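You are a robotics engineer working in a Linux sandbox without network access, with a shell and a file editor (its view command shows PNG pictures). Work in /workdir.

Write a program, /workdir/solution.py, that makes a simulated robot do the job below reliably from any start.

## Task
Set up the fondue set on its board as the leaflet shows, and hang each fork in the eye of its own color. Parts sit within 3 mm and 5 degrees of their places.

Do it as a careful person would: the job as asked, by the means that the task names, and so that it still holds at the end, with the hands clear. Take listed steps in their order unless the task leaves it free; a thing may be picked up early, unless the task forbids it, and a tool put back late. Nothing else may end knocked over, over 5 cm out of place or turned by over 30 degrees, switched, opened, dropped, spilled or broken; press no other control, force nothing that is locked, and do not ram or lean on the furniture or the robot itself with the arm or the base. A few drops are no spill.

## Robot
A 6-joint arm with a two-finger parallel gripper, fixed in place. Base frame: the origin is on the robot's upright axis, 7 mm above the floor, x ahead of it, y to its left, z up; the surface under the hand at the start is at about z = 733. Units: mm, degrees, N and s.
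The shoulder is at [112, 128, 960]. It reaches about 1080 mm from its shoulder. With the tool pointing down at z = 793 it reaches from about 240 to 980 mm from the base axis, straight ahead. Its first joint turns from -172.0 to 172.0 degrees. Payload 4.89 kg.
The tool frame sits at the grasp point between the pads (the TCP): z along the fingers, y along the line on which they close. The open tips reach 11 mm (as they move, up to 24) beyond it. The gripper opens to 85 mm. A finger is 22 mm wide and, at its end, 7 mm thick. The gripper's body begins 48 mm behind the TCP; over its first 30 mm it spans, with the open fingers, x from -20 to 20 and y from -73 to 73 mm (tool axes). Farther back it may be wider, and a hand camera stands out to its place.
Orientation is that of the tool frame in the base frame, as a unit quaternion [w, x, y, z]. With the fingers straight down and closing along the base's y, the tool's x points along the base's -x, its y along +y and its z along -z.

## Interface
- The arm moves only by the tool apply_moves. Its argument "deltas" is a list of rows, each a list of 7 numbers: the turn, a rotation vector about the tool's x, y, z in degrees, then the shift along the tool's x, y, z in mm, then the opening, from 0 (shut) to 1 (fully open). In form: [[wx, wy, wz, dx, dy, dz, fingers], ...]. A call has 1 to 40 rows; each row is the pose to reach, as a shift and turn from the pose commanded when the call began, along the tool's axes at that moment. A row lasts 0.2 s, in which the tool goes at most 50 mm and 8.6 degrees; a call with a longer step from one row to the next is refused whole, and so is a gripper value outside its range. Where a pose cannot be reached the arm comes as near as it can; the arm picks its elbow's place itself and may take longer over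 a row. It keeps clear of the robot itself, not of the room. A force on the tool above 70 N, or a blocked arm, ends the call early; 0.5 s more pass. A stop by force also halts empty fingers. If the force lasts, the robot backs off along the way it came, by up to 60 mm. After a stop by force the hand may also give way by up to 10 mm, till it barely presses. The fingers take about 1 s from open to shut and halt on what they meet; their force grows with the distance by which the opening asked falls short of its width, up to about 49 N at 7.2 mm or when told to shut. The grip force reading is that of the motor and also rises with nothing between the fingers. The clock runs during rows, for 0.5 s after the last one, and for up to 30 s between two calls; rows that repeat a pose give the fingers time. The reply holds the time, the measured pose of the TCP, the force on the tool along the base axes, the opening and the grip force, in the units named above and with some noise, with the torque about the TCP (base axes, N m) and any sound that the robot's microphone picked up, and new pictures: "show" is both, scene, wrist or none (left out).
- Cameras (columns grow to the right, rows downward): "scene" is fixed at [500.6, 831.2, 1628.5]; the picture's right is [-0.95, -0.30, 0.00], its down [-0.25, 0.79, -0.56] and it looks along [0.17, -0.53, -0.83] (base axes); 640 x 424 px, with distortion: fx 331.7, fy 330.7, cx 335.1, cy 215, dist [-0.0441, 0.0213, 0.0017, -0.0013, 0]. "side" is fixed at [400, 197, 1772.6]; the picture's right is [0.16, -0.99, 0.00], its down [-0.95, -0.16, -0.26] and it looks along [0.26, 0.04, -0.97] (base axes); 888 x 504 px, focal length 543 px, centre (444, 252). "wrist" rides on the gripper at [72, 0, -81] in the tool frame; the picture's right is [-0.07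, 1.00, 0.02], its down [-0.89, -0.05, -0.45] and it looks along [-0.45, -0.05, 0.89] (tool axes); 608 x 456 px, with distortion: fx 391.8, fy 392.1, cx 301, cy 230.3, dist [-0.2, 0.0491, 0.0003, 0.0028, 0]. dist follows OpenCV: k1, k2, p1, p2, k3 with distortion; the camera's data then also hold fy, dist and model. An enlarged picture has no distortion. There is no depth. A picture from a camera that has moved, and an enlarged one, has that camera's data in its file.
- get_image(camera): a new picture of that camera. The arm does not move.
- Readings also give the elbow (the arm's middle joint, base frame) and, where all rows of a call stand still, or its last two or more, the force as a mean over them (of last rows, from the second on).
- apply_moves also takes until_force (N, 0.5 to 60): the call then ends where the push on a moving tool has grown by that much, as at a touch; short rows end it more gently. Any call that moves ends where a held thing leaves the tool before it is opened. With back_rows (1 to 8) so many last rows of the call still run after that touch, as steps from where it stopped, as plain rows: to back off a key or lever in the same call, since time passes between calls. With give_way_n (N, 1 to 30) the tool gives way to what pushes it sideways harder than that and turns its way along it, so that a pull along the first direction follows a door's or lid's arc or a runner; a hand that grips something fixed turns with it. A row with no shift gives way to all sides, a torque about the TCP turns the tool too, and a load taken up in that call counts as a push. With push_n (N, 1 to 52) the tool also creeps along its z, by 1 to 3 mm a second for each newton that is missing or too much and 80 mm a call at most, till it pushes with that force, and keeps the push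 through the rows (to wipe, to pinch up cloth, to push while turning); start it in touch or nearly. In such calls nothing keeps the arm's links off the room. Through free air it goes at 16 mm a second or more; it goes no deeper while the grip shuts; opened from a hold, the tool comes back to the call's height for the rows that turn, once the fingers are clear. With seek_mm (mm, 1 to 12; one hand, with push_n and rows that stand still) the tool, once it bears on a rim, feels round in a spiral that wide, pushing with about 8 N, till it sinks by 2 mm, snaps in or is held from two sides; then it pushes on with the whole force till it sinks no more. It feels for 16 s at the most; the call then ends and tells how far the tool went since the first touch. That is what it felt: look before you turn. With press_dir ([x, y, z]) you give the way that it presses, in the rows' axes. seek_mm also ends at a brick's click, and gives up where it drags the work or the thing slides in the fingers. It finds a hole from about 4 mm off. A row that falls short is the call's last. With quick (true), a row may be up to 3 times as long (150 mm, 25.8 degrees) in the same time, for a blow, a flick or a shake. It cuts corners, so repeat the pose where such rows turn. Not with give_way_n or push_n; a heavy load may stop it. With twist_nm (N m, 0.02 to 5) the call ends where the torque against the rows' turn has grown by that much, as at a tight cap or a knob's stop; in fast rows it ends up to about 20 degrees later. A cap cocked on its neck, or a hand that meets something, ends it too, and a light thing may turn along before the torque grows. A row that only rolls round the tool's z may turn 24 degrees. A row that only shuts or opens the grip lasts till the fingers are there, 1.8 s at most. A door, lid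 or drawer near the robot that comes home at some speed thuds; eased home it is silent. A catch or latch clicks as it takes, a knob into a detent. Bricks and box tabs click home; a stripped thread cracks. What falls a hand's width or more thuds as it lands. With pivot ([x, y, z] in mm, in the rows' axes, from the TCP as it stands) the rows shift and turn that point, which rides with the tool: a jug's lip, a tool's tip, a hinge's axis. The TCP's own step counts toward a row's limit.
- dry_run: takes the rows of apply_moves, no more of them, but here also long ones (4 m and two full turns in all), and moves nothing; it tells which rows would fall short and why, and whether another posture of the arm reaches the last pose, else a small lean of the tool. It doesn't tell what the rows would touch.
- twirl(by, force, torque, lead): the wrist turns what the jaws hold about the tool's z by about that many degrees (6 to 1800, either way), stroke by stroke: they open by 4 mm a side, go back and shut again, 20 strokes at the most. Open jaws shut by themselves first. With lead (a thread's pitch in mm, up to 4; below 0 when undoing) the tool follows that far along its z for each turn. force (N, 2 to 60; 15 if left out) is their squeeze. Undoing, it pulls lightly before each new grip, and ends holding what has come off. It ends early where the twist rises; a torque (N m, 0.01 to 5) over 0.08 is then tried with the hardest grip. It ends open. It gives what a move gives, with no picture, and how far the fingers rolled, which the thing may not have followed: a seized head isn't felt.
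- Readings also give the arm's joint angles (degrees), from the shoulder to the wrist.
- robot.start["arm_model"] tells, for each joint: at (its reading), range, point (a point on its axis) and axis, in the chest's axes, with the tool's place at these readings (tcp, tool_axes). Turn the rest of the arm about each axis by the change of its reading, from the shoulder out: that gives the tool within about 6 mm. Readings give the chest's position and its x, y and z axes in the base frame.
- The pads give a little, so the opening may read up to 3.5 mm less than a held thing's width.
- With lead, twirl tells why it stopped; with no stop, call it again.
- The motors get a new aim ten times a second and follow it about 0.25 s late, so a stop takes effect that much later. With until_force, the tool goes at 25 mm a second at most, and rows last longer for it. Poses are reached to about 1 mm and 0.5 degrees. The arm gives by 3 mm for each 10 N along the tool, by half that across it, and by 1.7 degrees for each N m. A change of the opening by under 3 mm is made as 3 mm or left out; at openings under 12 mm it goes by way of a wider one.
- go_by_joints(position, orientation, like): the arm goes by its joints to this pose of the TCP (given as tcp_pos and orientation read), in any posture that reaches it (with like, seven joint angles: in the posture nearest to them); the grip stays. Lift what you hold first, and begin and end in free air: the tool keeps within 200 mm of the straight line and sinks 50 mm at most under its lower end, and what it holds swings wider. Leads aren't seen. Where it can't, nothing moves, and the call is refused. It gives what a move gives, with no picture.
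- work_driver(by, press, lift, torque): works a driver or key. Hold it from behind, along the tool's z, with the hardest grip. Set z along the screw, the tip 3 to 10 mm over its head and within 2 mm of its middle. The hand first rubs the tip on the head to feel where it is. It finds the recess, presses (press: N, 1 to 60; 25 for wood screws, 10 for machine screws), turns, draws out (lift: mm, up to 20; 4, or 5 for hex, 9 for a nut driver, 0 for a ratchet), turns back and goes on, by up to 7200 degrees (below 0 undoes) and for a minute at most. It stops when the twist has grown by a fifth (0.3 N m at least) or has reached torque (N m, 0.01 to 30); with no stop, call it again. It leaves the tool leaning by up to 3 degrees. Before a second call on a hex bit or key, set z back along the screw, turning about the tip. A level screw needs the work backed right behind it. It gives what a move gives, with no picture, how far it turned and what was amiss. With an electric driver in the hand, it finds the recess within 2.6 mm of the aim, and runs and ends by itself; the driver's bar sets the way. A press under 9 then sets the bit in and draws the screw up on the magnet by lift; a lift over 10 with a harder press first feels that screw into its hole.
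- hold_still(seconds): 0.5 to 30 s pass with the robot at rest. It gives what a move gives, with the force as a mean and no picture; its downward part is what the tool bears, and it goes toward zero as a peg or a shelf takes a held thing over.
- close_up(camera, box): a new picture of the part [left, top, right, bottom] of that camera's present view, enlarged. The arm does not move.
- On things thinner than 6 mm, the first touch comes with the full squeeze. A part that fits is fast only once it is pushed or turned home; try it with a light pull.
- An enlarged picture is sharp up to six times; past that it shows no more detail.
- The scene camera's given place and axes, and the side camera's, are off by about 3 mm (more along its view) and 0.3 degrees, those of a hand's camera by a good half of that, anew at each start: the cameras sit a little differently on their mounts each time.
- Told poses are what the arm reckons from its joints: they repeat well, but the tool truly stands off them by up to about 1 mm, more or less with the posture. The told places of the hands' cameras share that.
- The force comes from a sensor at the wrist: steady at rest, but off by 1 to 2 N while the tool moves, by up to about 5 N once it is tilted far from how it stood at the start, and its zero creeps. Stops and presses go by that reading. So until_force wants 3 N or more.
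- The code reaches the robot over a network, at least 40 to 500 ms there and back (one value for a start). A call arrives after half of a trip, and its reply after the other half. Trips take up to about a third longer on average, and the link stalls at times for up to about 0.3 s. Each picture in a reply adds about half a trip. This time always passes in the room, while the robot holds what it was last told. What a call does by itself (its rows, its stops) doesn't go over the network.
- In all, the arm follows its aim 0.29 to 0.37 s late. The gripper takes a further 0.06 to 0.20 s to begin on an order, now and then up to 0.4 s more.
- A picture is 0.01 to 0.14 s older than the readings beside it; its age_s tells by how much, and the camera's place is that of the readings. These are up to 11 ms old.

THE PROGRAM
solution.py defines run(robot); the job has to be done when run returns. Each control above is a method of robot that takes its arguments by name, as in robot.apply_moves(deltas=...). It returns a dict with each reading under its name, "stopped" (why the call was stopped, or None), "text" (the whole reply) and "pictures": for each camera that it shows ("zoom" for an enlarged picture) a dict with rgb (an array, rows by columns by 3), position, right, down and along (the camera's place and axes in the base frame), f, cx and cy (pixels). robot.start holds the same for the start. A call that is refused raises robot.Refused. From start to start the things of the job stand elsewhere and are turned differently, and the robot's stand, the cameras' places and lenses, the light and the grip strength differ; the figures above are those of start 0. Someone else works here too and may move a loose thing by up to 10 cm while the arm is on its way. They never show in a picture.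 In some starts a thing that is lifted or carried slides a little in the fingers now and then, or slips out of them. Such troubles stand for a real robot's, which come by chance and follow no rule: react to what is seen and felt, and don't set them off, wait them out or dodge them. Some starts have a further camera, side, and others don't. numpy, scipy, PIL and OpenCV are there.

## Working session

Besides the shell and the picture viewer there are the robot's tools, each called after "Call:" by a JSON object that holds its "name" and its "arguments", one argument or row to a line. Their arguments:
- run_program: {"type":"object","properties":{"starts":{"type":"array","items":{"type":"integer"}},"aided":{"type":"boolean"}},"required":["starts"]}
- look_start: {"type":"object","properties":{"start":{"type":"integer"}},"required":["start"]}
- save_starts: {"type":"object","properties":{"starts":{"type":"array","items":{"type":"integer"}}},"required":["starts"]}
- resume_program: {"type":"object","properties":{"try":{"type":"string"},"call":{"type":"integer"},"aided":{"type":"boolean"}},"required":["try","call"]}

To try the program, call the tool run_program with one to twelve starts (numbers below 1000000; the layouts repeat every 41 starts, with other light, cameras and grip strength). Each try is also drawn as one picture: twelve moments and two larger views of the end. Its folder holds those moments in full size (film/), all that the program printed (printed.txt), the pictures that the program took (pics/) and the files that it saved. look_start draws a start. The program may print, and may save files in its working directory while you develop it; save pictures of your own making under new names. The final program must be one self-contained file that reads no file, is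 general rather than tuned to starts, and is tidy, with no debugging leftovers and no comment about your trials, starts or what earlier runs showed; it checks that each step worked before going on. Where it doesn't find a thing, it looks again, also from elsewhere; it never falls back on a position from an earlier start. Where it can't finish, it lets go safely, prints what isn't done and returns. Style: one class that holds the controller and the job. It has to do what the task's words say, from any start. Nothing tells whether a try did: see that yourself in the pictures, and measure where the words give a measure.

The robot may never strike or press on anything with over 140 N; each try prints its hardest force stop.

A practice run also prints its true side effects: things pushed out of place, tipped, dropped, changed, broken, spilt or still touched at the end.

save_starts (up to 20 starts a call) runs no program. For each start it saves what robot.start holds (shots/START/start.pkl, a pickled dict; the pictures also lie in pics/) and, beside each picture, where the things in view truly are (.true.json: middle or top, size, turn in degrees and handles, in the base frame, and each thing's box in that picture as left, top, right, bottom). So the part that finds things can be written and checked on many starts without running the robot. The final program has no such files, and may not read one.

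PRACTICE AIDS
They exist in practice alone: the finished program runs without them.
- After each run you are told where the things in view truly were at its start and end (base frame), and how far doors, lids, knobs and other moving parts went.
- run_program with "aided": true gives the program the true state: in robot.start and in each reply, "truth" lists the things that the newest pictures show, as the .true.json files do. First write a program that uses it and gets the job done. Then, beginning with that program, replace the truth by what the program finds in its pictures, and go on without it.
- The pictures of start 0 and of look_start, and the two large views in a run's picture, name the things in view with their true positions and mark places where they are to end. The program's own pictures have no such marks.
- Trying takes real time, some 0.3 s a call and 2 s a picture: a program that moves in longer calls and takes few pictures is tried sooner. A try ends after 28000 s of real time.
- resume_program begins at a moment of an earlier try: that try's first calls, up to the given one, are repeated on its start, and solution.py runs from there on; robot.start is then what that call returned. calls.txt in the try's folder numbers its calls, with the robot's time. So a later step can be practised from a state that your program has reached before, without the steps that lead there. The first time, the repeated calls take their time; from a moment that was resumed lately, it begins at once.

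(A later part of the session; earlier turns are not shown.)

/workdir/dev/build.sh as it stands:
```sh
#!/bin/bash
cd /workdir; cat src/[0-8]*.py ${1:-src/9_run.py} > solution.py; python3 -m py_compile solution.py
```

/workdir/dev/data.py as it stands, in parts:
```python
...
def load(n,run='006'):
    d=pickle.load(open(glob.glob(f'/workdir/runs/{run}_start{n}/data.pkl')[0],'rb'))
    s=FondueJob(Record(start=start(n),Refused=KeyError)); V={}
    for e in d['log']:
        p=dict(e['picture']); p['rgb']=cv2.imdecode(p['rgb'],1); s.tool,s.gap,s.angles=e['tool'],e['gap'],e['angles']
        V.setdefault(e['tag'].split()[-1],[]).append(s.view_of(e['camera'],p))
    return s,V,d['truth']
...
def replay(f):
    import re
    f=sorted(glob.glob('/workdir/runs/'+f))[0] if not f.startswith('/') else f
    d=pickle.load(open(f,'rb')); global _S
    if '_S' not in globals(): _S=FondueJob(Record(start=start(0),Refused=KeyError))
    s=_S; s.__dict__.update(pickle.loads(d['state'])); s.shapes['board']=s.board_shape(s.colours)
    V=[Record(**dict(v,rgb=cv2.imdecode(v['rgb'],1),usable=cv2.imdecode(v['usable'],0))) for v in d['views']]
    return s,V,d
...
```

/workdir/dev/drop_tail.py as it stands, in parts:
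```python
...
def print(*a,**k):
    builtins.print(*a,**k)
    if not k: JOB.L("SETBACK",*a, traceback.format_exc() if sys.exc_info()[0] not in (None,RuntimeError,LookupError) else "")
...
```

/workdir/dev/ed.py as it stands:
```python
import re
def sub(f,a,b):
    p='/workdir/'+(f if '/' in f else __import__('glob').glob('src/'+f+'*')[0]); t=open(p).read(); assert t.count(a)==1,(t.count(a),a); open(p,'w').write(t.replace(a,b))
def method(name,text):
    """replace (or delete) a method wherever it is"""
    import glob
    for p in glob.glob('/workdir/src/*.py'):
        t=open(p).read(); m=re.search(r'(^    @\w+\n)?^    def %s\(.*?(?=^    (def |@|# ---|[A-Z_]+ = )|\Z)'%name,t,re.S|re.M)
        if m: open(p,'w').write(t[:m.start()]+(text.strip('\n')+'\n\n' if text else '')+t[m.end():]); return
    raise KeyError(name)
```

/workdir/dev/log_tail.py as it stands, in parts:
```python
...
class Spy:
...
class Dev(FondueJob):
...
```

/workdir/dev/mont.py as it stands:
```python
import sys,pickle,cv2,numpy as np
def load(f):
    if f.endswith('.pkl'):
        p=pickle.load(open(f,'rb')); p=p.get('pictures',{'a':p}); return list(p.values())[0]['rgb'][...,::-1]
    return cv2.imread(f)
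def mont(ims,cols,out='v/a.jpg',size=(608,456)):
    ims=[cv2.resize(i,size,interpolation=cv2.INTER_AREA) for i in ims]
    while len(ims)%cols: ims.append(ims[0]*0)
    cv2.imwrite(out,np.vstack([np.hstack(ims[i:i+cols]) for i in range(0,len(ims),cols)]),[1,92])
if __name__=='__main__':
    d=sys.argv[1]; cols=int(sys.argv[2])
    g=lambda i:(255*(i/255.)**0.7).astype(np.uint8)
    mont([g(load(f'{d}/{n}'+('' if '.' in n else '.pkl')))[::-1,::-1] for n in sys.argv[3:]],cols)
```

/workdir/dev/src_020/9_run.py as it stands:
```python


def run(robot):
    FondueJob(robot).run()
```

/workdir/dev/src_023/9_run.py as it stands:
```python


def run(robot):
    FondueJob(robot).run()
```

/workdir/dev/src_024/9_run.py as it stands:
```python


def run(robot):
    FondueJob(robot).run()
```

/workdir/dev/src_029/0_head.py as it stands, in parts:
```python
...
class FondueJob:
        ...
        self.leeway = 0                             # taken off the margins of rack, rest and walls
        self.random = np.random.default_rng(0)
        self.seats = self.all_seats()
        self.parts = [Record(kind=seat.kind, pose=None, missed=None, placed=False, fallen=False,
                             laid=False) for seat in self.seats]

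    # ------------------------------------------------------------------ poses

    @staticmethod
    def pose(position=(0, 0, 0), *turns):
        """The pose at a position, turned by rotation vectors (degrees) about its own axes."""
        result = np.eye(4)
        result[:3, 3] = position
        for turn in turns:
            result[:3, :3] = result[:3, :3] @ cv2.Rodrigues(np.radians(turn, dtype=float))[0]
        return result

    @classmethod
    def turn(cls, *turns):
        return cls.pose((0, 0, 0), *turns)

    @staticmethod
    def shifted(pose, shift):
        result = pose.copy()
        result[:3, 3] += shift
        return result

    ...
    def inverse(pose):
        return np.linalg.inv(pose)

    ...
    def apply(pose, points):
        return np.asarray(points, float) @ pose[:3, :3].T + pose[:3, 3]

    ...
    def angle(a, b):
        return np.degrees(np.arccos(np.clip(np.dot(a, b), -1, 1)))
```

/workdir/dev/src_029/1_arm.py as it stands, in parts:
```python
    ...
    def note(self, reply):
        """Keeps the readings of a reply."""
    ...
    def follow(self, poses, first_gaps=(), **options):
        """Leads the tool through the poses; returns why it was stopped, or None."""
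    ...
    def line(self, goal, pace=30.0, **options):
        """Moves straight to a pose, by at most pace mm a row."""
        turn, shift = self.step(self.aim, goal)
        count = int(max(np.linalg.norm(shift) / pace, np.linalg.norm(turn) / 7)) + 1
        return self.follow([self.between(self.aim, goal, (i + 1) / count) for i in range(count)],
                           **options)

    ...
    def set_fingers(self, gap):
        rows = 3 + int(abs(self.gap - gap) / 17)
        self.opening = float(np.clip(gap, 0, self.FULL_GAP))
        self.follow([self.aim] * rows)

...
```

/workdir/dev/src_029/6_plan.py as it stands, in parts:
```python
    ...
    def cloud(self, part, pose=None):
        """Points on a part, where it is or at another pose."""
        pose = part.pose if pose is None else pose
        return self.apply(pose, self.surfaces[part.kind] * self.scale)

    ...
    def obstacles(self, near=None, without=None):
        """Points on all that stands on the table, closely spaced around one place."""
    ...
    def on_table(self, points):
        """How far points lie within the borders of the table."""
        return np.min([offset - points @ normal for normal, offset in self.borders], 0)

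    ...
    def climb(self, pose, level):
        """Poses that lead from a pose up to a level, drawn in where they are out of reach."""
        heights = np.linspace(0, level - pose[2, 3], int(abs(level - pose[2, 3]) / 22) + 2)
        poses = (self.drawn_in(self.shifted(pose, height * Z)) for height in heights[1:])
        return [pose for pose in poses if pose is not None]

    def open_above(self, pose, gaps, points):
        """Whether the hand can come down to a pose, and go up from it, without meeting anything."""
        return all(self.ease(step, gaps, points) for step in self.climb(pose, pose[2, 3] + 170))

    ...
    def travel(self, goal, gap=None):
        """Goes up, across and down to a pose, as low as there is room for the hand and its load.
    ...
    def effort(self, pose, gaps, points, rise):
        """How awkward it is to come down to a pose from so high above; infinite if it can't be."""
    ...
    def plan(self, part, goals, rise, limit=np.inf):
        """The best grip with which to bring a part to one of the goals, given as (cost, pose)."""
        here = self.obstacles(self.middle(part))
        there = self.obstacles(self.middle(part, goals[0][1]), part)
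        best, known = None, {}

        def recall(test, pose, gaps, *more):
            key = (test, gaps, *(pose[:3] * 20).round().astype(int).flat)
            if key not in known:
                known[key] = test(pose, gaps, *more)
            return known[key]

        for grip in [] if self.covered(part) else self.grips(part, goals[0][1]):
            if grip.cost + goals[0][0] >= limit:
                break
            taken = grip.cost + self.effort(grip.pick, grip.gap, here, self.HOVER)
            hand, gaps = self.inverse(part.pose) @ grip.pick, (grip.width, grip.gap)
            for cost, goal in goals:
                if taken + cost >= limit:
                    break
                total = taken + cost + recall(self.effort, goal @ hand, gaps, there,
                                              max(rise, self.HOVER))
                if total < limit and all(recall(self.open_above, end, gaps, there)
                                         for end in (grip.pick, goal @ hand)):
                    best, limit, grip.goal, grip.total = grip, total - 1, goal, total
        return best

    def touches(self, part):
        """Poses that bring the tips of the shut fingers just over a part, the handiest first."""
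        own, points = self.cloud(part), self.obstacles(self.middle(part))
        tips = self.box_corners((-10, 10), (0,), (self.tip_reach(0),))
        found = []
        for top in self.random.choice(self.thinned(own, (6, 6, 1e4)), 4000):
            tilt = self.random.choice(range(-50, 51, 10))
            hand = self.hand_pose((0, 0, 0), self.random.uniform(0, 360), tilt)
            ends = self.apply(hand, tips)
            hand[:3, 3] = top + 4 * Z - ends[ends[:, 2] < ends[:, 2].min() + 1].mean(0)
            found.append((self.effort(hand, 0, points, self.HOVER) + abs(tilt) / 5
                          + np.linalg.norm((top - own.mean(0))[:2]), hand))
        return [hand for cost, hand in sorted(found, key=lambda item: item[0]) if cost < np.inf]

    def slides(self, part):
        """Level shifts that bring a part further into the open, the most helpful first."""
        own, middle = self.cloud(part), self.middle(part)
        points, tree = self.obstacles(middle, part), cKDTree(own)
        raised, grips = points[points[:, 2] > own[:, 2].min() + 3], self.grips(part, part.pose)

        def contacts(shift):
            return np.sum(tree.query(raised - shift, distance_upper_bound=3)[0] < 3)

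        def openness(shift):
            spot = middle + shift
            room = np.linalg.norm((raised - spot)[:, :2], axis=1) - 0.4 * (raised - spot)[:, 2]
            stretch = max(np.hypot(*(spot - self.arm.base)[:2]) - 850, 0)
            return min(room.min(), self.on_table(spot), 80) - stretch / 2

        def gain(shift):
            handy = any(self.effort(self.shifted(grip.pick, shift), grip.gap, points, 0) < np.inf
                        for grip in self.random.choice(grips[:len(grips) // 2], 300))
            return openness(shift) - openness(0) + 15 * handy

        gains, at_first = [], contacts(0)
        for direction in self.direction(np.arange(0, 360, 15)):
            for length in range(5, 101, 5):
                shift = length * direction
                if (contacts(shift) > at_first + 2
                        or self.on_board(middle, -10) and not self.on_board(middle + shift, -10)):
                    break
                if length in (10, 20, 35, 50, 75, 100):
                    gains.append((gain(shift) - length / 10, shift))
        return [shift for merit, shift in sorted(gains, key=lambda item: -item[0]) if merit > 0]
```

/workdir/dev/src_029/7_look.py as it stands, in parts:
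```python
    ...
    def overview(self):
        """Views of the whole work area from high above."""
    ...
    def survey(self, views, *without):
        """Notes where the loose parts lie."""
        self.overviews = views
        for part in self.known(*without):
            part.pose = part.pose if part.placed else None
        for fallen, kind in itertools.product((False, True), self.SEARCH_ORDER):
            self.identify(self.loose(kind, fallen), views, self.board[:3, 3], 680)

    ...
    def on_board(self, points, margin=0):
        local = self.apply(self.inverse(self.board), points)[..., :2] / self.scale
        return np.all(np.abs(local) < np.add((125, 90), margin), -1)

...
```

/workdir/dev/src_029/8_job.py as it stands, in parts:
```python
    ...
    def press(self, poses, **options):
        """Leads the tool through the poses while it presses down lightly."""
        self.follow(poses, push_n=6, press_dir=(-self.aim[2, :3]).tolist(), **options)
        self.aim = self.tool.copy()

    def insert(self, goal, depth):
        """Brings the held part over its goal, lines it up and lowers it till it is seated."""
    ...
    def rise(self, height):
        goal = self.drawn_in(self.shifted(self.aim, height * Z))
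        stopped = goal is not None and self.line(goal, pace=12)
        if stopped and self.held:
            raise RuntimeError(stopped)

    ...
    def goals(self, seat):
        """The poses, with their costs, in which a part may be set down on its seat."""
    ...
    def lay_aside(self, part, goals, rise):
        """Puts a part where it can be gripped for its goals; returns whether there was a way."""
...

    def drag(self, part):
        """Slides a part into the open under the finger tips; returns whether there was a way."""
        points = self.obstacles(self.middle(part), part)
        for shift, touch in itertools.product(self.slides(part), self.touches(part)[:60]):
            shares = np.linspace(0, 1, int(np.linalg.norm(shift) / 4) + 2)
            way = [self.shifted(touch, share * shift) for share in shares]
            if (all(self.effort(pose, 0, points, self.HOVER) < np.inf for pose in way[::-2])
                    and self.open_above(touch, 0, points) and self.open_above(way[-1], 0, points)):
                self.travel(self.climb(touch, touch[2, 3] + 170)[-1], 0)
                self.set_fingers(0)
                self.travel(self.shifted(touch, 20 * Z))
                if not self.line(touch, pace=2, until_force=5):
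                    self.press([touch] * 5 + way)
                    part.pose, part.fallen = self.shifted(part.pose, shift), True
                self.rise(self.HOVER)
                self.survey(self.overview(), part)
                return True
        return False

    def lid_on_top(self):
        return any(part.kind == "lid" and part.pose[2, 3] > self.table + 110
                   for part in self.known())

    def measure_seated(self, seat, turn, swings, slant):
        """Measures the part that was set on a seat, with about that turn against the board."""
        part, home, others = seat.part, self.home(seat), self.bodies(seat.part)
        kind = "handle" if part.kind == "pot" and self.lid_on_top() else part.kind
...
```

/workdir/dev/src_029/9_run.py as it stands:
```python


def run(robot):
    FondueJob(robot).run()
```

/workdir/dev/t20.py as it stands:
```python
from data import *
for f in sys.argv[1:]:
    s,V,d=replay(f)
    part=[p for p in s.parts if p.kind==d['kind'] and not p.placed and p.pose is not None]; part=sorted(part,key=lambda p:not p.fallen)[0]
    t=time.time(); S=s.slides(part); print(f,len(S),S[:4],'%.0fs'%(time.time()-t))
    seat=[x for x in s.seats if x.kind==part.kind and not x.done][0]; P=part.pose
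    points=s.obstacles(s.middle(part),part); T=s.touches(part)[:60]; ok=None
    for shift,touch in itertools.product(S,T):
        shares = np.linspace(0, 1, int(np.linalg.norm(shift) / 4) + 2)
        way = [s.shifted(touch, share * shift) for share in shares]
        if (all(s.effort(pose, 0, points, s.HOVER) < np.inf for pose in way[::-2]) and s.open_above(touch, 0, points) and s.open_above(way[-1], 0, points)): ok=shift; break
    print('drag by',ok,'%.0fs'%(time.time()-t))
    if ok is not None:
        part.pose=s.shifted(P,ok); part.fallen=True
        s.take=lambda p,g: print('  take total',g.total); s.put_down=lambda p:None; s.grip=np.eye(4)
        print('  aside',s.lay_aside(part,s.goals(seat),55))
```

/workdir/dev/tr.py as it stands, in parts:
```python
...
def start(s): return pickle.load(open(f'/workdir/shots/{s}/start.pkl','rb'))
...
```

View /workdir/v/a.jpg

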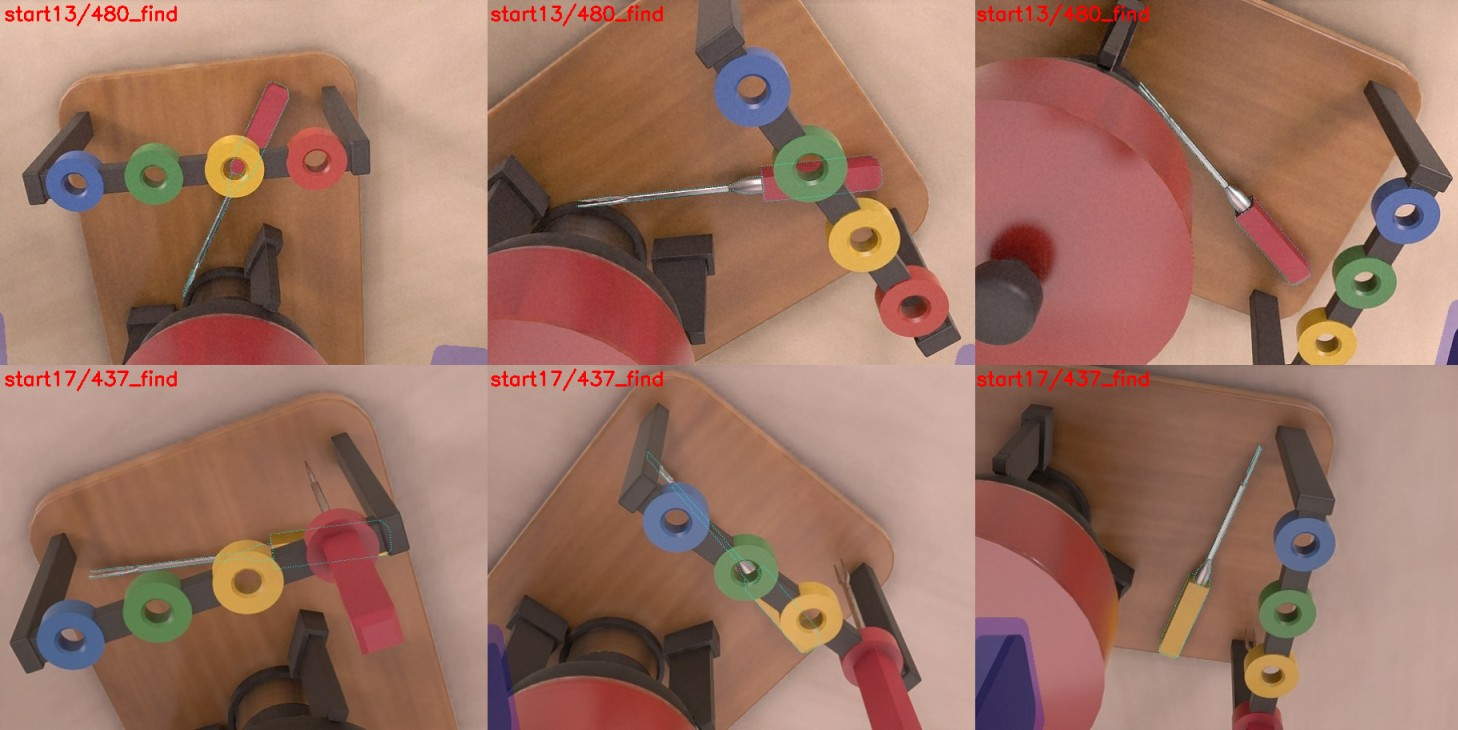

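```bash
cd /workdir && python3 - <<'EOF'
import glob,re
n=0
for l in sorted(glob.glob('runs/0[12]*/log.txt')):
    L=open(l).read().split('\n')
    if any('examine' in x for x in L): n+=1
    for i,x in enumerate(L):
        if 'slipped' in x and not any('DROP' in y for y in L[i-2:i]):
            prev=[y for y in L[:i] if 'take' in y or 'held' in y or 'lower' in y][-1]
            st=[y for y in L[i-2:i] if 'stop' in y]
            print(l[5:-8],x[:60],'|',prev[:34],'|',st and st[-1][-40:])
print(n)
EOF
```

```text
017_start18 #133 t273 c32 SETBACK leg: it has slipped out of the fingers |     #133 stop stopped in row 21: t |  0.3] gap 0.0 tcp [575.8, -327.3, 961.9]
017_start22 #93 t190 c36 SETBACK leg: it has slipped out of the fingers |     #93 stop stopped in row 4: the | , 0.1] gap 0.0 tcp [832.6, -51.6, 861.4]
018_start1 #228 t545 c96 SETBACK leg: it has slipped out of the fingers |     #228 stop stopped in row 24: t | , 0.0] gap 0.0 tcp [886.2, 316.2, 920.6]
018_start1 #396 t1041 c263 SETBACK leg: it has slipped out of the finge | #395 t1040 c263   take [82.6 95.9  | []
018_start1 #616 t1573 c298 SETBACK green fork: it has slipped out of th |     #616 stop stopped in row 4: th | , 0.5] gap 0.0 tcp [861.5, 188.4, 940.1]
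018_start12 #338 t804 c100 SETBACK leg: it has slipped out of the finger |     #338 stop stopped in row 4: th |  -0.5] gap 0.0 tcp [904.6, -99.3, 803.1]
018_start13 #85 t208 c64 SETBACK cup: it has slipped out of the fingers |     #85 stop stopped in row 4: the |  0.4] gap 32.5 tcp [870.1, 301.9, 827.5]
018_start13 #611 t1652 c771 SETBACK green fork: it has slipped out of th |     #611 stop stopped in row 9: th |  0.6] gap 0.0 tcp [662.5, 126.1, 1001.3]
018_start3 #76 t207 c56 SETBACK cup: it has slipped out of the fingers |     #76 stop stopped in row 4: the | , 0.0] gap 8.4 tcp [882.1, 358.2, 834.6]
018_start3 #98 t268 c68 SETBACK cup: it has slipped out of the fingers |     #98 stop stopped in row 4: the | -0.3] gap 17.1 tcp [882.1, 357.8, 833.8]
019_start10 #253 t606 c85 SETBACK leg: it has slipped out of the fingers |     #253 stop stopped in row 2: th | , 0.4] gap 54.9 tcp [985.3, -8.5, 794.2]
020_start12 #330 t711 c66 SETBACK yellow fork: it has slipped out of the |     #330 stop stopped in row 10: t |  -0.5] gap 0.0 tcp [695.9, 37.2, 1002.1]
020_start12 #396 t867 c76 SETBACK red fork: it has slipped out of the fi |     #396 stop stopped in row 16: t | , -0.5] gap 0.0 tcp [793.6, 7.2, 1001.3]
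020_start18 #224 t481 c58 SETBACK ring: it has slipped out of the finger |     #224 stop stopped in row 5: th | -0.8] gap 0.0 tcp [407.4, -576.4, 903.6]
020_start18 #390 t823 c82 SETBACK green fork: it has slipped out of the  |     #390 stop stopped in row 14: t | -0.3] gap 0.0 tcp [480.7, -426.5, 945.5]
020_start22 #262 t543 c70 SETBACK lid: it has slipped out of the fingers |     #262 stop stopped in row 4: th | , 0.0] gap 0.0 tcp [630.0, 626.0, 829.7]
020_start3 #41 t116 c40 SETBACK cup: it has slipped out of the fingers |     #41 stop stopped in row 4: the | -0.4] gap 17.8 tcp [692.2, 521.7, 817.9]
020_start3 #255 t598 c74 SETBACK lid: it has slipped out of the fingers |     #255 stop stopped in row 4: th |  -0.1] gap 0.0 tcp [879.2, 547.7, 912.2]
020_start3 #354 t814 c88 SETBACK blue fork: it has slipped out of the f |     #354 stop stopped in row 11: t | , 0.0] gap 0.0 tcp [694.7, 88.4, 1006.4]
022_start11 #94 t257 c64 SETBACK cover: it has slipped out of the finger |     #94 stop stopped in row 1: the | , -0.6] gap 0.0 tcp [584.0, 61.0, 811.8]
022_start14 #295 t703 c99 SETBACK pot: it has slipped out of the fingers |     #295 stop stopped in row 5: th | , 0.5] gap 0.0 tcp [692.2, 489.3, 837.3]
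022_start14 #454 t1056 c125 SETBACK pot: it has slipped out of the finge |     #454 stop stopped in row 4: th |  -0.5] gap 0.0 tcp [684.9, 487.4, 851.7]
023_start21 #238 t582 c55 SETBACK lid: it has slipped out of the fingers |     #238 stop stopped in row 9: th | , 0.1] gap 0.0 tcp [826.5, 422.9, 975.5]
023_start29 #95 t238 c42 SETBACK leg: it has slipped out of the fingers |     #95 stop stopped in row 4: the | -1.3] gap 0.0 tcp [747.6, -156.0, 847.7]
024_start11 #178 t408 c65 SETBACK ring: it has slipped out of the finger |     #178 stop stopped in row 6: th |  0.2] gap 0.0 tcp [875.1, -118.9, 898.3]
024_start2 #188 t414 c61 SETBACK ring: it has slipped out of the finger |     #188 stop stopped in row 4: th | , 0.2] gap 0.0 tcp [784.3, -82.0, 805.3]
024_start38 #137 t345 c65 SETBACK leg: it has slipped out of the fingers |     #137 stop stopped in row 19: t |  -0.6] gap 0.0 tcp [801.7, 384.2, 884.5]
024_start38 #216 t646 c161 SETBACK leg: it has slipped out of the finger |     #216 stop stopped in row 6: th | , 0.3] gap 0.0 tcp [729.3, -61.4, 874.4]
025_start24 #258 t610 c106 SETBACK leg: it has slipped out of the finger |     #258 stop stopped in row 24: t |  -0.2] gap 0.0 tcp [630.8, 189.5, 942.0]
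025_start24 #294 t717 c134 SETBACK leg: it has slipped out of the finger |     #294 stop stopped in row 8: th | , 0.2] gap 0.0 tcp [581.2, 163.6, 871.6]
025_start28 #127 t348 c75 SETBACK leg: it has slipped out of the fingers |     #127 stop stopped in row 37: t | , 0.3] gap 0.0 tcp [784.9, 228.0, 950.6]
025_start28 #380 t1100 c234 SETBACK pot: it has slipped out of the finge |     #380 stop stopped in row 4: th | , 0.0] gap 0.0 tcp [725.9, 592.2, 836.8]
025_start28 #472 t1348 c270 SETBACK lid: it has slipped out of the finge |     #472 stop stopped in row 8: th |  -0.2] gap 0.0 tcp [587.2, -35.3, 965.4]
025_start28 #601 t1681 c315 SETBACK blue fork: it has slipped out of the |     #601 stop stopped in row 13: t | -0.3] gap 0.0 tcp [605.8, 523.3, 1000.8]
025_start32 #657 t1924 c342 SETBACK red fork: it has slipped out of the  |     #657 stop stopped in row 7: th |  -2.1] gap 0.0 tcp [658.5, -70.7, 959.8]
025_start9 #174 t492 c109 SETBACK leg: it has slipped out of the finger |     #174 stop stopped in row 7: th |  -0.9] gap 17.1 tcp [797.1, -6.6, 857.3]
025_start9 #437 t1341 c323 SETBACK leg: it has slipped out of the finge |     #437 stop stopped in row 4: th | -2.0] gap 0.0 tcp [782.8, -199.9, 814.6]
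028_start24 #351 t761 c86 SETBACK lid: it has slipped out of the fingers |     #351 stop stopped in row 16: t | 2, 0.2] gap 0.0 tcp [639.3, 90.1, 959.3]
028_start24 #543 t1244 c174 SETBACK yellow fork: it has slipped out of t |     #543 stop stopped in row 8: th | , 0.4] gap 0.0 tcp [607.1, 430.1, 962.5]
028_start8 #127 t322 c48 SETBACK leg: it has slipped out of the fingers |     #127 stop stopped in row 4: th | -0.4] gap 0.0 tcp [697.7, -245.3, 853.9]
029_start17 #266 t578 c78 SETBACK pot: it has slipped out of the fingers |     #266 stop stopped in row 4: th | , 0.5] gap 0.0 tcp [913.2, 501.1, 854.1]
029_start3 #70 t199 c53 SETBACK cup: it has slipped out of the fingers  |     #70 stop stopped in row 15: th | -0.1] gap 11.9 tcp [879.3, 358.2, 853.9]
029_start8 #635 t1866 c278 SETBACK red fork: it has slipped out of the  |     #635 stop stopped in row 4: th |  0.7] gap 0.0 tcp [502.0, -236.0, 812.3]
82
```

```bash
cd /workdir && export OMP_NUM_THREADS=1 OPENBLAS_NUM_THREADS=1 && python3 - <<'EOF'
import sys; sys.path.insert(0,'dev')
from ed import *
method('slides','''
    def slides(self, part):
        """Level shifts that bring a part further into the open, the most helpful first."""
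        own, middle = self.cloud(part), self.middle(part)
        points, tree = self.obstacles(middle, part), cKDTree(own)
        raised, grips = points[points[:, 2] > own[:, 2].min() + 3], self.grips(part, part.pose)

        def contacts(shift):
            return np.sum(tree.query(raised - shift, distance_upper_bound=3)[0] < 3)

        def openness(shift):
            spot = middle + shift
            room = np.linalg.norm((raised - spot)[:, :2], axis=1) - 0.4 * (raised - spot)[:, 2]
            stretch = max(np.hypot(*(spot - self.arm.base)[:2]) - 850, 0)
            return min(room.min(), self.on_table(spot), 80) - stretch / 2

        def handy(shift):
            return not self.covered(own + shift, points) and any(
                self.effort(self.shifted(grip.pick, shift), grip.gap, points, 0) < np.inf
                for grip in self.random.choice(grips[:len(grips) // 2], 300))

        gains, at_first = [], contacts(0)
        for direction in self.direction(np.arange(0, 360, 15)):
            for length in range(5, 101, 5):
                shift = length * direction
                tips = self.on_board(middle, -10) and not self.on_board(middle + shift, -10)
                if contacts(shift) > at_first + 2 or tips and not part.kind.endswith(self.SLIM):
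                    break
                if length in (10, 20, 35, 50, 75, 100):
                    gain = openness(shift) - openness(0) + 15 * handy(shift) - 8 * tips
                    gains.append((gain - length / 10, shift))
        return [shift for gain, shift in sorted(gains, key=lambda item: -item[0]) if gain > 0]
''')
method('covered','''
    @staticmethod
    def covered(own, points):
        """Whether a part, given by its own points, would catch on others if it were lifted."""
        beneath = cKDTree(own[:, :2]).query_ball_point(points[:, :2], 3)
        return sum(bool(below) and point[2] > own[below, 2].max() + 12
                   for point, below in zip(points, beneath)) > 2
''')
sub('6','''        for grip in [] if self.covered(part) else self.grips(part, goals[0][1]):
''','''        if self.covered(self.cloud(part), self.obstacles(self.middle(part), part)):
            return None
        for grip in self.grips(part, goals[0][1]):
''')
sub('6','range(-50, 51, 10))','range(-70, 71, 10))')
method('drag','''
    def drag(self, part):
        """Slides a part into the open under the finger tips; returns whether there was a way."""
        points = self.obstacles(self.middle(part), part)
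        for shift, touch in itertools.product(self.slides(part), self.touches(part)[:60]):
            shares = np.linspace(0, 1, int(np.linalg.norm(shift) / 4) + 2)
            way = [self.shifted(touch, share * shift) for share in shares]
            if (all(self.effort(pose, 0, points, self.HOVER) < np.inf for pose in way[::-2])
                    and self.open_above(way[-1], 0, points)):
                break
        else:
            return False
        entry = next(i for i, pose in enumerate(way) if self.open_above(pose, 0, points))
        self.travel(self.climb(way[entry], touch[2, 3] + 170)[-1], 0)
        self.set_fingers(0)
        self.travel(self.shifted(way[entry], 20 * Z))
        descent = [self.shifted(way[entry], height * Z) for height in range(18, 0, -2)]
        if self.follow(descent + way[entry::-1], until_force=5):
            self.line(descent[0], pace=4)
        else:
            self.press([touch] * 5 + way)
            part.pose, part.fallen = self.shifted(part.pose, shift), True
        self.rise(self.HOVER)
        self.survey(self.overview(), part)
        return True
''')
EOF
dev/build.sh dev/off_tail.py; sed -i 's/ and s.open_above(touch, 0, points)//; s/print(.drag by.,ok,/print("drag by",ok,ok is not None and (s.angle(touch[:3,2],-Z),s.open_above(touch,0,points),s.apply(s.inverse(s.board),[s.middle(part),s.middle(part)+ok]).round().tolist()),/' dev/t20.py; cd dev; (echo 029_start13/480_find_red_fork.pkl 029_start17/437_find_yellow_fork.pkl 028_start3/263_find_leg.pkl; grep -v "start31/[78][0-9][0-9]_" /tmp/cases) | timeout 570 xargs -P2 -n1 python3 t20.py | cut -c1-140
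```

```text
029_start13/480_find_red_fork.pkl 37 [array([-25.88, -96.59,   0.  ]), array([-19.32,  -5.18,   0.  ]), array([-10.  ,  17.32,   0.  ]), arr
drag by [-19.32  -5.18   0.  ] (np.float64(70.00000000000003), False, [[45.0, -10.0, 22.0], [62.0, 1.0, 22.0]]) 18s
  aside False
029_start17/437_find_yellow_fork.pkl 7 [array([-25.88, -96.59,   0.  ]), array([-19.41, -72.44,   0.  ]), array([14.14, 14.14,  0.  ]), arra
drag by [-25.88 -96.59   0.  ] (np.float64(70.00000000000001), False, [[64.0, -10.0, 23.0], [51.0, 90.0, 23.0]]) 28s
  take total 119.62945823942644
  aside True
028_start3/263_find_leg.pkl 6 [array([ -0., -10.,   0.]), array([ 5.  , -8.66,  0.  ]), array([-9.66,  2.59,  0.  ]), array([ 17.32, -10.  ,
drag by [ -0. -10.   0.] (np.float64(0.0), True, [[25.0, 28.0, 18.0], [35.0, 31.0, 18.0]]) 31s
  take total 115.29431616967997
  aside True
024_start38/176_find_leg.pkl 52 [array([ 50. , -86.6,   0. ]), array([ 70.71, -70.71,   0.  ]), array([ 25.88, -96.59,   0.  ]), array([ 64.
drag by [ 50.  -86.6   0. ] (np.float64(10.000000000000012), True, [[-71.0, 52.0, 22.0], [-121.0, 139.0, 22.0]]) 12s
  take total 58.271394782384604
  aside True
025_start24/589_find_green_fork.pkl 49 [array([-86.6, -50. ,   0. ]), array([-64.95, -37.5 ,   0.  ]), array([-70.71, -70.71,   0.  ]), arra
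drag by [-86.6 -50.    0. ] (np.float64(0.0), True, [[-323.0, 70.0, 19.0], [-276.0, -18.0, 19.0]]) 17s
  take total 51.25228291006962
  aside True
025_start28/172_find_leg.pkl 76 [array([  -0., -100.,    0.]), array([ 25.88, -96.59,   0.  ]), array([-25.88, -96.59,   0.  ]), array([ 50.
drag by [  -0. -100.    0.] (np.float64(19.999999999999993), False, [[118.0, 6.0, 18.0], [217.0, -1.0, 18.0]]) 27s
  take total 24.52410384282005
  aside True
025_start28/196_find_leg.pkl 83 [array([-8.66, -5.  ,  0.  ]), array([-7.07, -7.07,  0.  ]), array([-5.  , -8.66,  0.  ]), array([-2.59, -9.
drag by [-8.66 -5.    0.  ] (np.float64(0.0), True, [[218.0, -1.0, 19.0], [222.0, -10.0, 19.0]]) 18s
  take total 27.391553212319554
  aside True
025_start31/369_find_leg.pkl 25 [array([ 17.32, -10.  ,   0.  ]), array([ 43.3, -25. ,   0. ]), array([ 64.95, -37.5 ,   0.  ]), array([ 30.
drag by [ 17.32 -10.     0.  ] (np.float64(10.000000000000012), True, [[26.0, -11.0, 19.0], [25.0, 9.0, 19.0]]) 24s
  take total 118.5968515442985
  aside True
025_start31/1287_find_red_fork.pkl 71 [array([-86.6, -50. ,   0. ]), array([-70.71, -70.71,   0.  ]), array([-96.59, -25.88,   0.  ]), array
drag by [-86.6 -50.    0. ] (np.float64(0.0), True, [[96.0, -51.0, 99.0], [186.0, -95.0, 99.0]]) 6s
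  aside False
025_start31/413_find_leg.pkl 33 [array([ 30.31, -17.5 ,   0.  ]), array([ 17.32, -10.  ,   0.  ]), array([ 43.3, -25. ,   0. ]), array([ 64.
drag by [ 30.31 -17.5    0.  ] (np.float64(0.0), True, [[20.0, -0.0, 18.0], [18.0, 35.0, 18.0]]) 28s
  take total 71.16249685036878
  aside True
025_start31/1311_find_red_fork.pkl 64 [array([-50. ,  86.6,   0. ]), array([-70.71,  70.71,   0.  ]), array([-86.6,  50. ,   0. ]), array([-
drag by [-50.   86.6   0. ] (np.float64(0.0), True, [[49.0, -66.0, 100.0], [5.0, -156.0, 100.0]]) 5s
  aside False
025_start32/189_find_leg.pkl 42 [array([-70.71,  70.71,   0.  ]), array([-86.6,  50. ,   0. ]), array([-96.59,  25.88,   0.  ]), array([-50.
drag by [-70.71  70.71   0.  ] (np.float64(19.999999999999993), True, [[69.0, -71.0, 19.0], [-16.0, -125.0, 19.0]]) 12s
  take total 21.20237816082619
  aside True
025_start32/262_find_leg.pkl 57 [array([-64.95,  37.5 ,   0.  ]), array([-72.44,  19.41,   0.  ]), array([-75.,   0.,   0.]), array([-86.6, 
drag by [-64.95  37.5    0.  ] (np.float64(0.0), True, [[12.0, -66.0, 18.0], [-39.0, -121.0, 18.0]]) 15s
  take total 14.864142332874275
  aside True
025_start7/438_find_red_fork.pkl 48 [array([19.41, 72.44,  0.  ]), array([12.94, 48.3 ,  0.  ]), array([ 12.94, -48.3 ,   0.  ]), array([24.
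drag by [19.41 72.44  0.  ] (np.float64(40.00000000000004), False, [[90.0, -96.0, 12.0], [163.0, -114.0, 12.0]]) 11s
  aside False
025_start8/230_find_leg.pkl 30 [array([ 0., 20.,  0.]), array([-5.18, 19.32,  0.  ]), array([-24.75,  24.75,   0.  ]), array([ 5.18, 19.32, 
drag by [ 0. 20.  0.] (np.float64(10.000000000000012), True, [[139.0, -224.0, 15.0], [121.0, -216.0, 15.0]]) 17s
  take total 92.00034070922611
  aside True
025_start9/417_find_leg.pkl 71 [array([-86.6, -50. ,   0. ]), array([-64.95, -37.5 ,   0.  ]), array([-96.59, -25.88,   0.  ]), array([-72.4
drag by [-86.6 -50.    0. ] (np.float64(29.999999999999993), True, [[100.0, -254.0, 3.0], [10.0, -298.0, 3.0]]) 17s
  take total 27.586795896798293
  aside True
025_start8/242_find_leg.pkl 14 [array([-9.66,  2.59,  0.  ]), array([-72.44,  19.41,   0.  ]), array([-10.,   0.,   0.]), array([-19.32,   5
drag by [-9.66  2.59  0.  ] (np.float64(20.00000000000001), True, [[121.0, -217.0, 16.0], [115.0, -225.0, 16.0]]) 17s
  take total 82.31279296636927
  aside True
028_start8/230_find_leg.pkl 24 [array([-70.71,  70.71,   0.  ]), array([-50. ,  86.6,   0. ]), array([-53.03,  53.03,   0.  ]), array([-86.6
drag by [-70.71  70.71   0.  ] (np.float64(20.00000000000001), True, [[128.0, -119.0, 5.0], [36.0, -158.0, 5.0]]) 12s
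  take total 13.456053792287214
  aside True
```

```bash
cd /workdir && export OMP_NUM_THREADS=1 OPENBLAS_NUM_THREADS=1 && python3 - <<'EOF'
import sys; sys.path.insert(0,'dev')
from ed import *
sub('6','''            return not self.covered(own + shift, points) and any(
                self.effort(self.shifted(grip.pick, shift), grip.gap, points, 0) < np.inf
                for grip in self.random.choice(grips[:len(grips) // 2], 300))
''','''            picks = [(self.shifted(grip.pick, shift), grip.gap, points)
                     for grip in self.random.choice(grips[:len(grips) // 2], 300)]
            return not self.covered(own + shift, points) and any(
                self.effort(*pick, 0) < np.inf and self.open_above(*pick) for pick in picks)
''')
EOF
dev/build.sh dev/off_tail.py; cat > dev/t20.py <<'EOF'
from data import *
for f in sys.argv[1:]:
    s,V,d=replay(f)
    part=[p for p in s.parts if p.kind==d['kind'] and not p.placed and p.pose is not None]; part=sorted(part,key=lambda p:not p.fallen)[0]
    seat=[x for x in s.seats if x.kind==part.kind and not x.done][0]; out=f
    nop=lambda *a,**k:None
    s.travel=s.set_fingers=s.follow=s.line=s.rise=s.survey=s.overview=s.put_down=s.take=nop; s.grip=np.eye(4)
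    def press(w): 
        global out; out+=' tilt%.0f'%s.angle(w[0][:3,2],-Z)
    s.press=press; t=time.time(); loc=lambda: str(s.apply(s.inverse(s.board),s.middle(part)).round().astype(int))
    out+=loc()
    for i in range(4):
        r=s.drag(part)
        if not s.on_board(s.middle(part)) and s.cloud(part)[:,2].min()>s.table+10: part.pose=s.shifted(part.pose,-15*Z)
        out+=' %s%s'%(r,loc())
        if not r: break
        if s.lay_aside(part,s.goals(seat),55): out+=' OK'; break
    print(out,'%.0fs'%(time.time()-t))
EOF
cd dev; (echo 029_start13/480_find_red_fork.pkl 029_start17/437_find_yellow_fork.pkl 028_start3/263_find_leg.pkl; grep -v "start31/[781][0-9][0-9]" /tmp/cases) | timeout 570 xargs -P2 -n1 python3 t20.py | cut -c1-200
```

```text
029_start17/437_find_yellow_fork.pkl[ 64 -10  23] tilt60 True[51 90  8] OK 36s
029_start13/480_find_red_fork.pkl[ 45 -10  22] tilt50 True[62  1 22] tilt50 True[162   7   7] tilt0 True[218 -43   7] OK 78s
028_start3/263_find_leg.pkl[25 28 18] tilt0 True[29 37 18] OK 51s
024_start38/176_find_leg.pkl[-71  52  22] tilt10 True[-121  139    7] OK 40s
025_start24/589_find_green_fork.pkl[-323   70   19] tilt0 True[-276  -18    4] OK 35s
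025_start28/196_find_leg.pkl[218  -1  19] tilt0 True[222 -10   4] OK 26s
025_start28/172_find_leg.pkl[118   6  18] tilt50 True[217  -1   3] OK 35s
025_start31/369_find_leg.pkl[ 26 -11  19] tilt10 True[25  9 19] OK 41s
025_start31/413_find_leg.pkl[20  0 18] tilt10 True[18 35 18] OK 46s
025_start32/189_find_leg.pkl[ 69 -71  19] tilt20 True[ -16 -125    4] OK 22s
025_start32/262_find_leg.pkl[ 12 -66  18] tilt0 True[ -39 -121    3] OK 28s
025_start8/230_find_leg.pkl[ 139 -224   15] tilt10 True[ 121 -216   15] OK 35s
025_start7/438_find_red_fork.pkl[ 90 -96  12] tilt30 True[ 163 -114   12] tilt30 True[206 -89  12] OK 56s
025_start9/417_find_leg.pkl[ 100 -254    3] tilt0 True[  10 -298    3] OK 25s
025_start8/242_find_leg.pkl[ 121 -217   16] tilt10 True[ 115 -225   16] OK 34s
028_start8/230_find_leg.pkl[ 128 -119    5] tilt10 True[  36 -158    5] OK 17s
```

```bash
cd /workdir && ls runs/029_start13/*find_red*.pkl runs/029_start17/*find_yel*.pkl; cat dev/tr.py | head -8; cat > dev/resume_extra.py <<'EOF'

def run(robot):
    global JOB
    import glob
    st=pickle.load(open('/workdir/shots/0/start.pkl','rb'))
    s=JOB=Dev(Record(start=st,Refused=robot.Refused)); s.robot=Spy(robot)
    S=[pickle.loads(pickle.load(open('/workdir/runs/'+f.strip(),'rb'))['state']) for f in open('/workdir/dev/resume.txt')]
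    s.__dict__.update(min(S,key=lambda d:np.linalg.norm(d['tool'][:3,3]-robot.start['tcp_pos']))); s.note(robot.start); s.aim=s.tool.copy()
    s.prepare=lambda:None
    _state=Dev.state; Dev.state=lambda s:(s.__dict__.pop('prepare',0),_state(s))[1]
    try: s.run()
    finally: s.L('end')
EOF
cat dev/log_tail.py dev/resume_extra.py > dev/resume_tail.py; dev/build.sh dev/resume_tail.py; ls shots/0
```

```text
runs/029_start13/426_find_red_fork.pkl
runs/029_start13/452_find_red_fork.pkl
runs/029_start13/462_find_red_fork.pkl
runs/029_start13/468_find_red_fork.pkl
runs/029_start13/474_find_red_fork.pkl
runs/029_start13/480_find_red_fork.pkl
runs/029_start17/374_find_yellow_fork.pkl
runs/029_start17/409_find_yellow_fork.pkl
runs/029_start17/419_find_yellow_fork.pkl
runs/029_start17/425_find_yellow_fork.pkl
runs/029_start17/431_find_yellow_fork.pkl
runs/029_start17/437_find_yellow_fork.pkl
import json,pickle,glob,numpy as np,cv2
def truth(s):
    T={}
    for f in glob.glob(f'/workdir/shots/{s}/pics/*.true.json'):
        for t in json.load(open(f))['things']: T[t['name']+str(t['centre'])]=t
    return list(T.values())
def start(s): return pickle.load(open(f'/workdir/shots/{s}/start.pkl','rb'))
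def true_pose(s,t):
pics
start.pkl
```

```bash
cd /workdir && grep -B1 "^#462 .*FIND" runs/029_start13/log.txt | cut -c1-80; grep -B1 "^#419 .*FIND" runs/029_start17/log.txt | cut -c1-80; printf '029_start13/462_find_red_fork.pkl\n029_start17/419_find_yellow_fork.pkl\n' > dev/resume.txt
```

```text
#456 t960 c127   examine lid True True [97, 96] off [0.3 0.9 0.2] err[ 0.8 -0.9 
#462 t973 c130 FIND red fork err[ 2.1 -0.2 -0.6] tilt 89.9/90 yaw 26/155
#413 t905 c121   examine lid True True [91, 92] off [ 0.6 -0.3  0.1] err[-1.7  0
#419 t917 c124 FIND yellow fork err[-1.3  1.3  0.7] tilt 90.4/90 yaw -27/-91
```

Call:
{"name": "resume_program", "arguments": {
  "try": "029_start13",
  "call": 456,
  "aided": true
}}

```text
start 13: the program ran to its end; ended at 971 s after 2 calls; force stops 0; side effects: fondue fork red was dropped, not set down; picture: runs/030_start13/film.png
truly, at the start (base frame, mm): fondue board middle [831.0, 347.0, 787.0], turned 162.0 degrees; burner cup middle [637.0, 214.0, 744.0], turned -141.0 degrees; burner cover middle [627.0, 340.0, 739.0], turned 176.0 degrees; stand leg middle [925.0, 52.0, 775.0], turned 58.0 degrees; stand leg middle [957.0, 30.0, 775.0], turned 56.0 degrees; stand leg middle [989.0, 9.0, 775.0], turned 56.0 degrees; stand ring middle [881.0, 145.0, 739.0], turned 142.0 degrees; fondue pot middle [900.0, 522.0, 761.0], turned 0.0 degrees; pot lid middle [695.0, 576.0, 750.0], turned 171.0 degrees; green fondue fork middle [703.0, 125.0, 752.0], turned -85.0 degrees; red fondue fork middle [707.0, 78.0, 752.0], turned -75.0 degrees; blue fondue fork middle [711.0, 32.0, 752.0], turned -85.0 degrees; yellow fondue fork middle [714.0, -15.0, 752.0], turned -85.0 degrees
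truly, at the end (base frame, mm): fondue board middle [831.0, 347.0, 787.0], turned 162.0 degrees; burner cup middle [868.0, 335.0, 760.0], turned -64.0 degrees; burner cover middle [868.0, 335.0, 775.0], turned 126.0 degrees; stand leg middle [852.0, 287.0, 785.0], turned 72.0 degrees; stand leg middle [918.0, 346.0, 785.0], turned 13.0 degrees; stand leg middle [834.0, 372.0, 785.0], turned 132.0 degrees; stand ring middle [868.0, 335.0, 824.0], turned 83.0 degrees; fondue pot middle [900.0, 335.0, 856.0], turned -178.0 degrees; pot lid middle [868.0, 334.0, 897.0], turned 156.0 degrees; green fondue fork middle [703.0, 125.0, 752.0], turned -85.0 degrees; red fondue fork middle [792.0, 368.0, 753.0], turned 155.0 degrees; blue fondue fork middle [711.0, 32.0, 752.0], turned -85.0 degrees; yellow fondue fork middle [714.0, -15.0, 752.0], turned -85.0 degrees
Giving up: 'wrist'
Not done: red fork, yellow fork, green fork, blue fork
```

Call:
{"name": "resume_program", "arguments": {
  "try": "029_start17",
  "call": 413,
  "aided": true
}}

```text
start 17: the program ran to its end; ended at 915 s after 2 calls; force stops 0; side effects: fondue fork yellow was dropped, not set down; picture: runs/031_start17/film.png
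truly, at the start (base frame, mm): fondue board middle [913.0, 244.0, 807.0], turned 158.0 degrees; burner cup middle [779.0, 112.0, 764.0], turned 54.0 degrees; burner cover middle [732.0, 361.0, 759.0], turned 61.0 degrees; stand leg middle [832.0, -174.0, 794.0], turned 52.0 degrees; stand leg middle [864.0, -198.0, 794.0], turned 52.0 degrees; stand leg middle [895.0, -222.0, 794.0], turned 51.0 degrees; stand ring middle [939.0, -30.0, 758.0], turned 157.0 degrees; fondue pot middle [989.0, 461.0, 781.0], turned 178.0 degrees; pot lid middle [818.0, 486.0, 769.0], turned 164.0 degrees; green fondue fork middle [724.0, -105.0, 771.0], turned -102.0 degrees; red fondue fork middle [773.0, -36.0, 771.0], turned -114.0 degrees; blue fondue fork middle [756.0, -76.0, 771.0], turned -114.0 degrees; yellow fondue fork middle [772.0, -8.0, 771.0], turned -118.0 degrees
truly, at the end (base frame, mm): fondue board middle [913.0, 244.0, 807.0], turned 158.0 degrees; burner cup middle [948.0, 229.0, 779.0], turned 115.0 degrees; burner cover middle [949.0, 229.0, 795.0], turned 45.0 degrees; stand leg middle [929.0, 182.0, 805.0], turned 68.0 degrees; stand leg middle [1000.0, 236.0, 805.0], turned -172.0 degrees; stand leg middle [919.0, 270.0, 805.0], turned 128.0 degrees; stand ring middle [949.0, 229.0, 844.0], turned 112.0 degrees; fondue pot middle [980.0, 228.0, 876.0], turned 178.0 degrees; pot lid middle [949.0, 230.0, 918.0], turned 149.0 degrees; green fondue fork middle [724.0, -105.0, 771.0], turned -102.0 degrees; red fondue fork middle [843.0, 330.0, 847.0], turned 158.0 degrees; blue fondue fork middle [755.0, -76.0, 771.0], turned -114.0 degrees; yellow fondue fork middle [856.0, 276.0, 772.0], turned -91.0 degrees
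Giving up: 'wrist'
Not done: yellow fork, green fork, blue fork
```

```bash
cd /workdir && cat runs/030_start13/log.txt | tail -24 | cut -c1-160; sed -n '/def view_of/,/def project/p' src/2_cam.py; tail -4 runs/030_start13/calls.txt
```

```text
  File "solution.py", line 1982, in assemble
    self.install(seat)
    ~~~~~~~~~~~~^^^^^^
  File "solution.py", line 1936, in install
    part = seat.part if seat.part and seat.part.placed else self.find(seat.kind)
                                                            ~~~~~~~~~^^^^^^^^^^^
  File "solution.py", line 2081, in find
    try: p=super().find(kind); s.L('FIND',kind,s.err(kind,p.pose)); return p
           ~~~~~~~~~~~~^^^^^^
  File "solution.py", line 1611, in find
    if self.confirm(part):
       ~~~~~~~~~~~~^^^^^^
  File "solution.py", line 1588, in confirm
    views = self.look(corners, margin, swings, slant=slant)
  File "solution.py", line 1274, in look
    views.append(self.close_up(points, margin))
                 ~~~~~~~~~~~~~^^^^^^^^^^^^^^^^
  File "solution.py", line 273, in close_up
    picture = self.robot.start["pictures"][camera]
              ~~~~~~~~~~~~~~~~~~~~~~~~~~~~^^^^^^^^
KeyError: 'wrist'

#2 t971 c1 SETBACK Not done: red fork, yellow fork, green fork, blue fork 
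#2 t971 c1 end
    def view_of(self, camera, picture):
        """A picture freed of distortion, with its camera and the pixels that the robot hides."""
        rgb, lens = np.ascontiguousarray(picture["rgb"], np.uint8), self.lens(picture)
        usable = np.ones(rgb.shape[:2], np.uint8)
        if picture.get("dist") is not None:
            maps = cv2.initUndistortRectifyMap(lens, np.array(picture["dist"], float), None, lens,
                                               rgb.shape[1::-1], cv2.CV_32FC1)
            rgb = cv2.remap(rgb, *maps, cv2.INTER_CUBIC)
            usable = cv2.remap(usable, *maps, cv2.INTER_NEAREST)
        told = self.camera_pose(picture)
        tool = told @ self.inverse(self.mount) if camera == "wrist" else self.tool
        view = Record(camera=camera, rgb=rgb, lens=lens, tool=tool, usable=usable,
                      pose=told @ self.trim[camera], maps={})
        self.mask_robot(view)
        return view

    def picture(self, camera="wrist"):
        return self.view_of(camera, self.robot.get_image(camera=camera)["pictures"][camera])

    def close_up(self, points, margin, camera="wrist"):
        """An enlarged view that holds the points and a margin (mm) around them."""
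        picture = self.robot.start["pictures"][camera]
        place = self.tool @ self.mount if camera == "wrist" else self.camera_pose(picture)
        local = self.apply(self.inverse(place @ self.trim[camera]), np.reshape(points, (-1, 3)))
        depth = np.maximum(local[:, 2:], 20)
        rays = np.c_[np.clip(local[:, :2] / depth, -1.1, 1.1), np.ones(len(local))]
        pixels = cv2.projectPoints(rays, np.zeros(3), np.zeros(3), self.lens(picture),
                                   np.array(picture.get("dist", np.zeros(5)), float))[0][:, 0]
        size = np.array(picture["rgb"].shape[1::-1], float)
        border = margin * picture["f"] / depth
        low = np.clip((pixels - border).min(0), 0, size)
        high = np.clip((pixels + border).max(0), 0, size)
        half = size / 2 * np.clip(np.max((high - low) / size), 1 / 6, 1)
        if half[0] > 0.43 * size[0]:
            return self.picture(camera)
        middle = np.clip((low + high) / 2, half, size - half)
        reply = self.robot.close_up(camera=camera, box=np.r_[middle - half, middle + half].tolist())
        return self.view_of(camera, reply["pictures"]["zoom"])

    @staticmethod
    def project(view, points, pose=None):
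455 960.2 s apply_moves
456 960.2 s close_up
457 965.9 s apply_moves
458 970.7 s apply_moves
```

Call:
{"name": "save_starts", "arguments": {
  "starts": [13,17]
}}

```text
shots/13: start.pkl, pics/000_scene.true.json, pics/000_wrist.true.json, pics/000_side.true.json
shots/17: start.pkl, pics/000_scene.true.json, pics/000_wrist.true.json, pics/000_side.true.json
```

```bash
cd /workdir && cat > dev/resume_extra.py <<'EOF'

def run(robot):
    global JOB
    S=[(pickle.loads(pickle.load(open('/workdir/runs/'+f.strip(),'rb'))['state']),f.split('/')[0].split('start')[1]) for f in open('/workdir/dev/resume.txt')]
    state,n=min(S,key=lambda d:np.linalg.norm(d[0]['tool'][:3,3]-robot.start['tcp_pos']))
    spy=Spy(robot); spy.start=pickle.load(open(f'/workdir/shots/{n}/start.pkl','rb'))
    s=JOB=Dev(spy); s.__dict__.update(state); s.note(robot.start); s.aim=s.tool.copy()
    Dev.prepare=lambda s:None
    try: s.run()
    finally: s.L('end')
EOF
cat dev/log_tail.py dev/resume_extra.py > dev/resume_tail.py; dev/build.sh dev/resume_tail.py
```

```text
(no output)
```

Call:
{"name": "resume_program", "arguments": {
  "try": "029_start13",
  "call": 456,
  "aided": true
}}

```text
start 13: the program ran to its end; ended at 2433 s after 509 calls; force stops 0; side effects: none; picture: runs/033_start13/film.png
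truly, at the start (base frame, mm): fondue board middle [831.0, 347.0, 787.0], turned 162.0 degrees; burner cup middle [637.0, 214.0, 744.0], turned -141.0 degrees; burner cover middle [627.0, 340.0, 739.0], turned 176.0 degrees; stand leg middle [925.0, 52.0, 775.0], turned 58.0 degrees; stand leg middle [957.0, 30.0, 775.0], turned 56.0 degrees; stand leg middle [989.0, 9.0, 775.0], turned 56.0 degrees; stand ring middle [881.0, 145.0, 739.0], turned 142.0 degrees; fondue pot middle [900.0, 522.0, 761.0], turned 0.0 degrees; pot lid middle [695.0, 576.0, 750.0], turned 171.0 degrees; green fondue fork middle [703.0, 125.0, 752.0], turned -85.0 degrees; red fondue fork middle [707.0, 78.0, 752.0], turned -75.0 degrees; blue fondue fork middle [711.0, 32.0, 752.0], turned -85.0 degrees; yellow fondue fork middle [714.0, -15.0, 752.0], turned -85.0 degrees
truly, at the end (base frame, mm): fondue board middle [831.0, 347.0, 787.0], turned 162.0 degrees; burner cup middle [868.0, 335.0, 760.0], turned -64.0 degrees; burner cover middle [868.0, 335.0, 775.0], turned 126.0 degrees; stand leg middle [852.0, 287.0, 785.0], turned 72.0 degrees; stand leg middle [918.0, 345.0, 785.0], turned 12.0 degrees; stand leg middle [835.0, 372.0, 785.0], turned 132.0 degrees; stand ring middle [868.0, 335.0, 824.0], turned 83.0 degrees; fondue pot middle [900.0, 335.0, 856.0], turned -178.0 degrees; pot lid middle [868.0, 334.0, 897.0], turned 155.0 degrees; green fondue fork middle [736.0, 360.0, 827.0], turned 162.0 degrees; red fondue fork middle [757.0, 427.0, 827.0], turned -19.0 degrees; blue fondue fork middle [725.0, 327.0, 827.0], turned 162.0 degrees; yellow fondue fork middle [746.0, 394.0, 827.0], turned 162.0 degrees; fork rest middle [691.0, 54.0, 741.0], turned -85.0 degrees
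The fondue set is set up.
```

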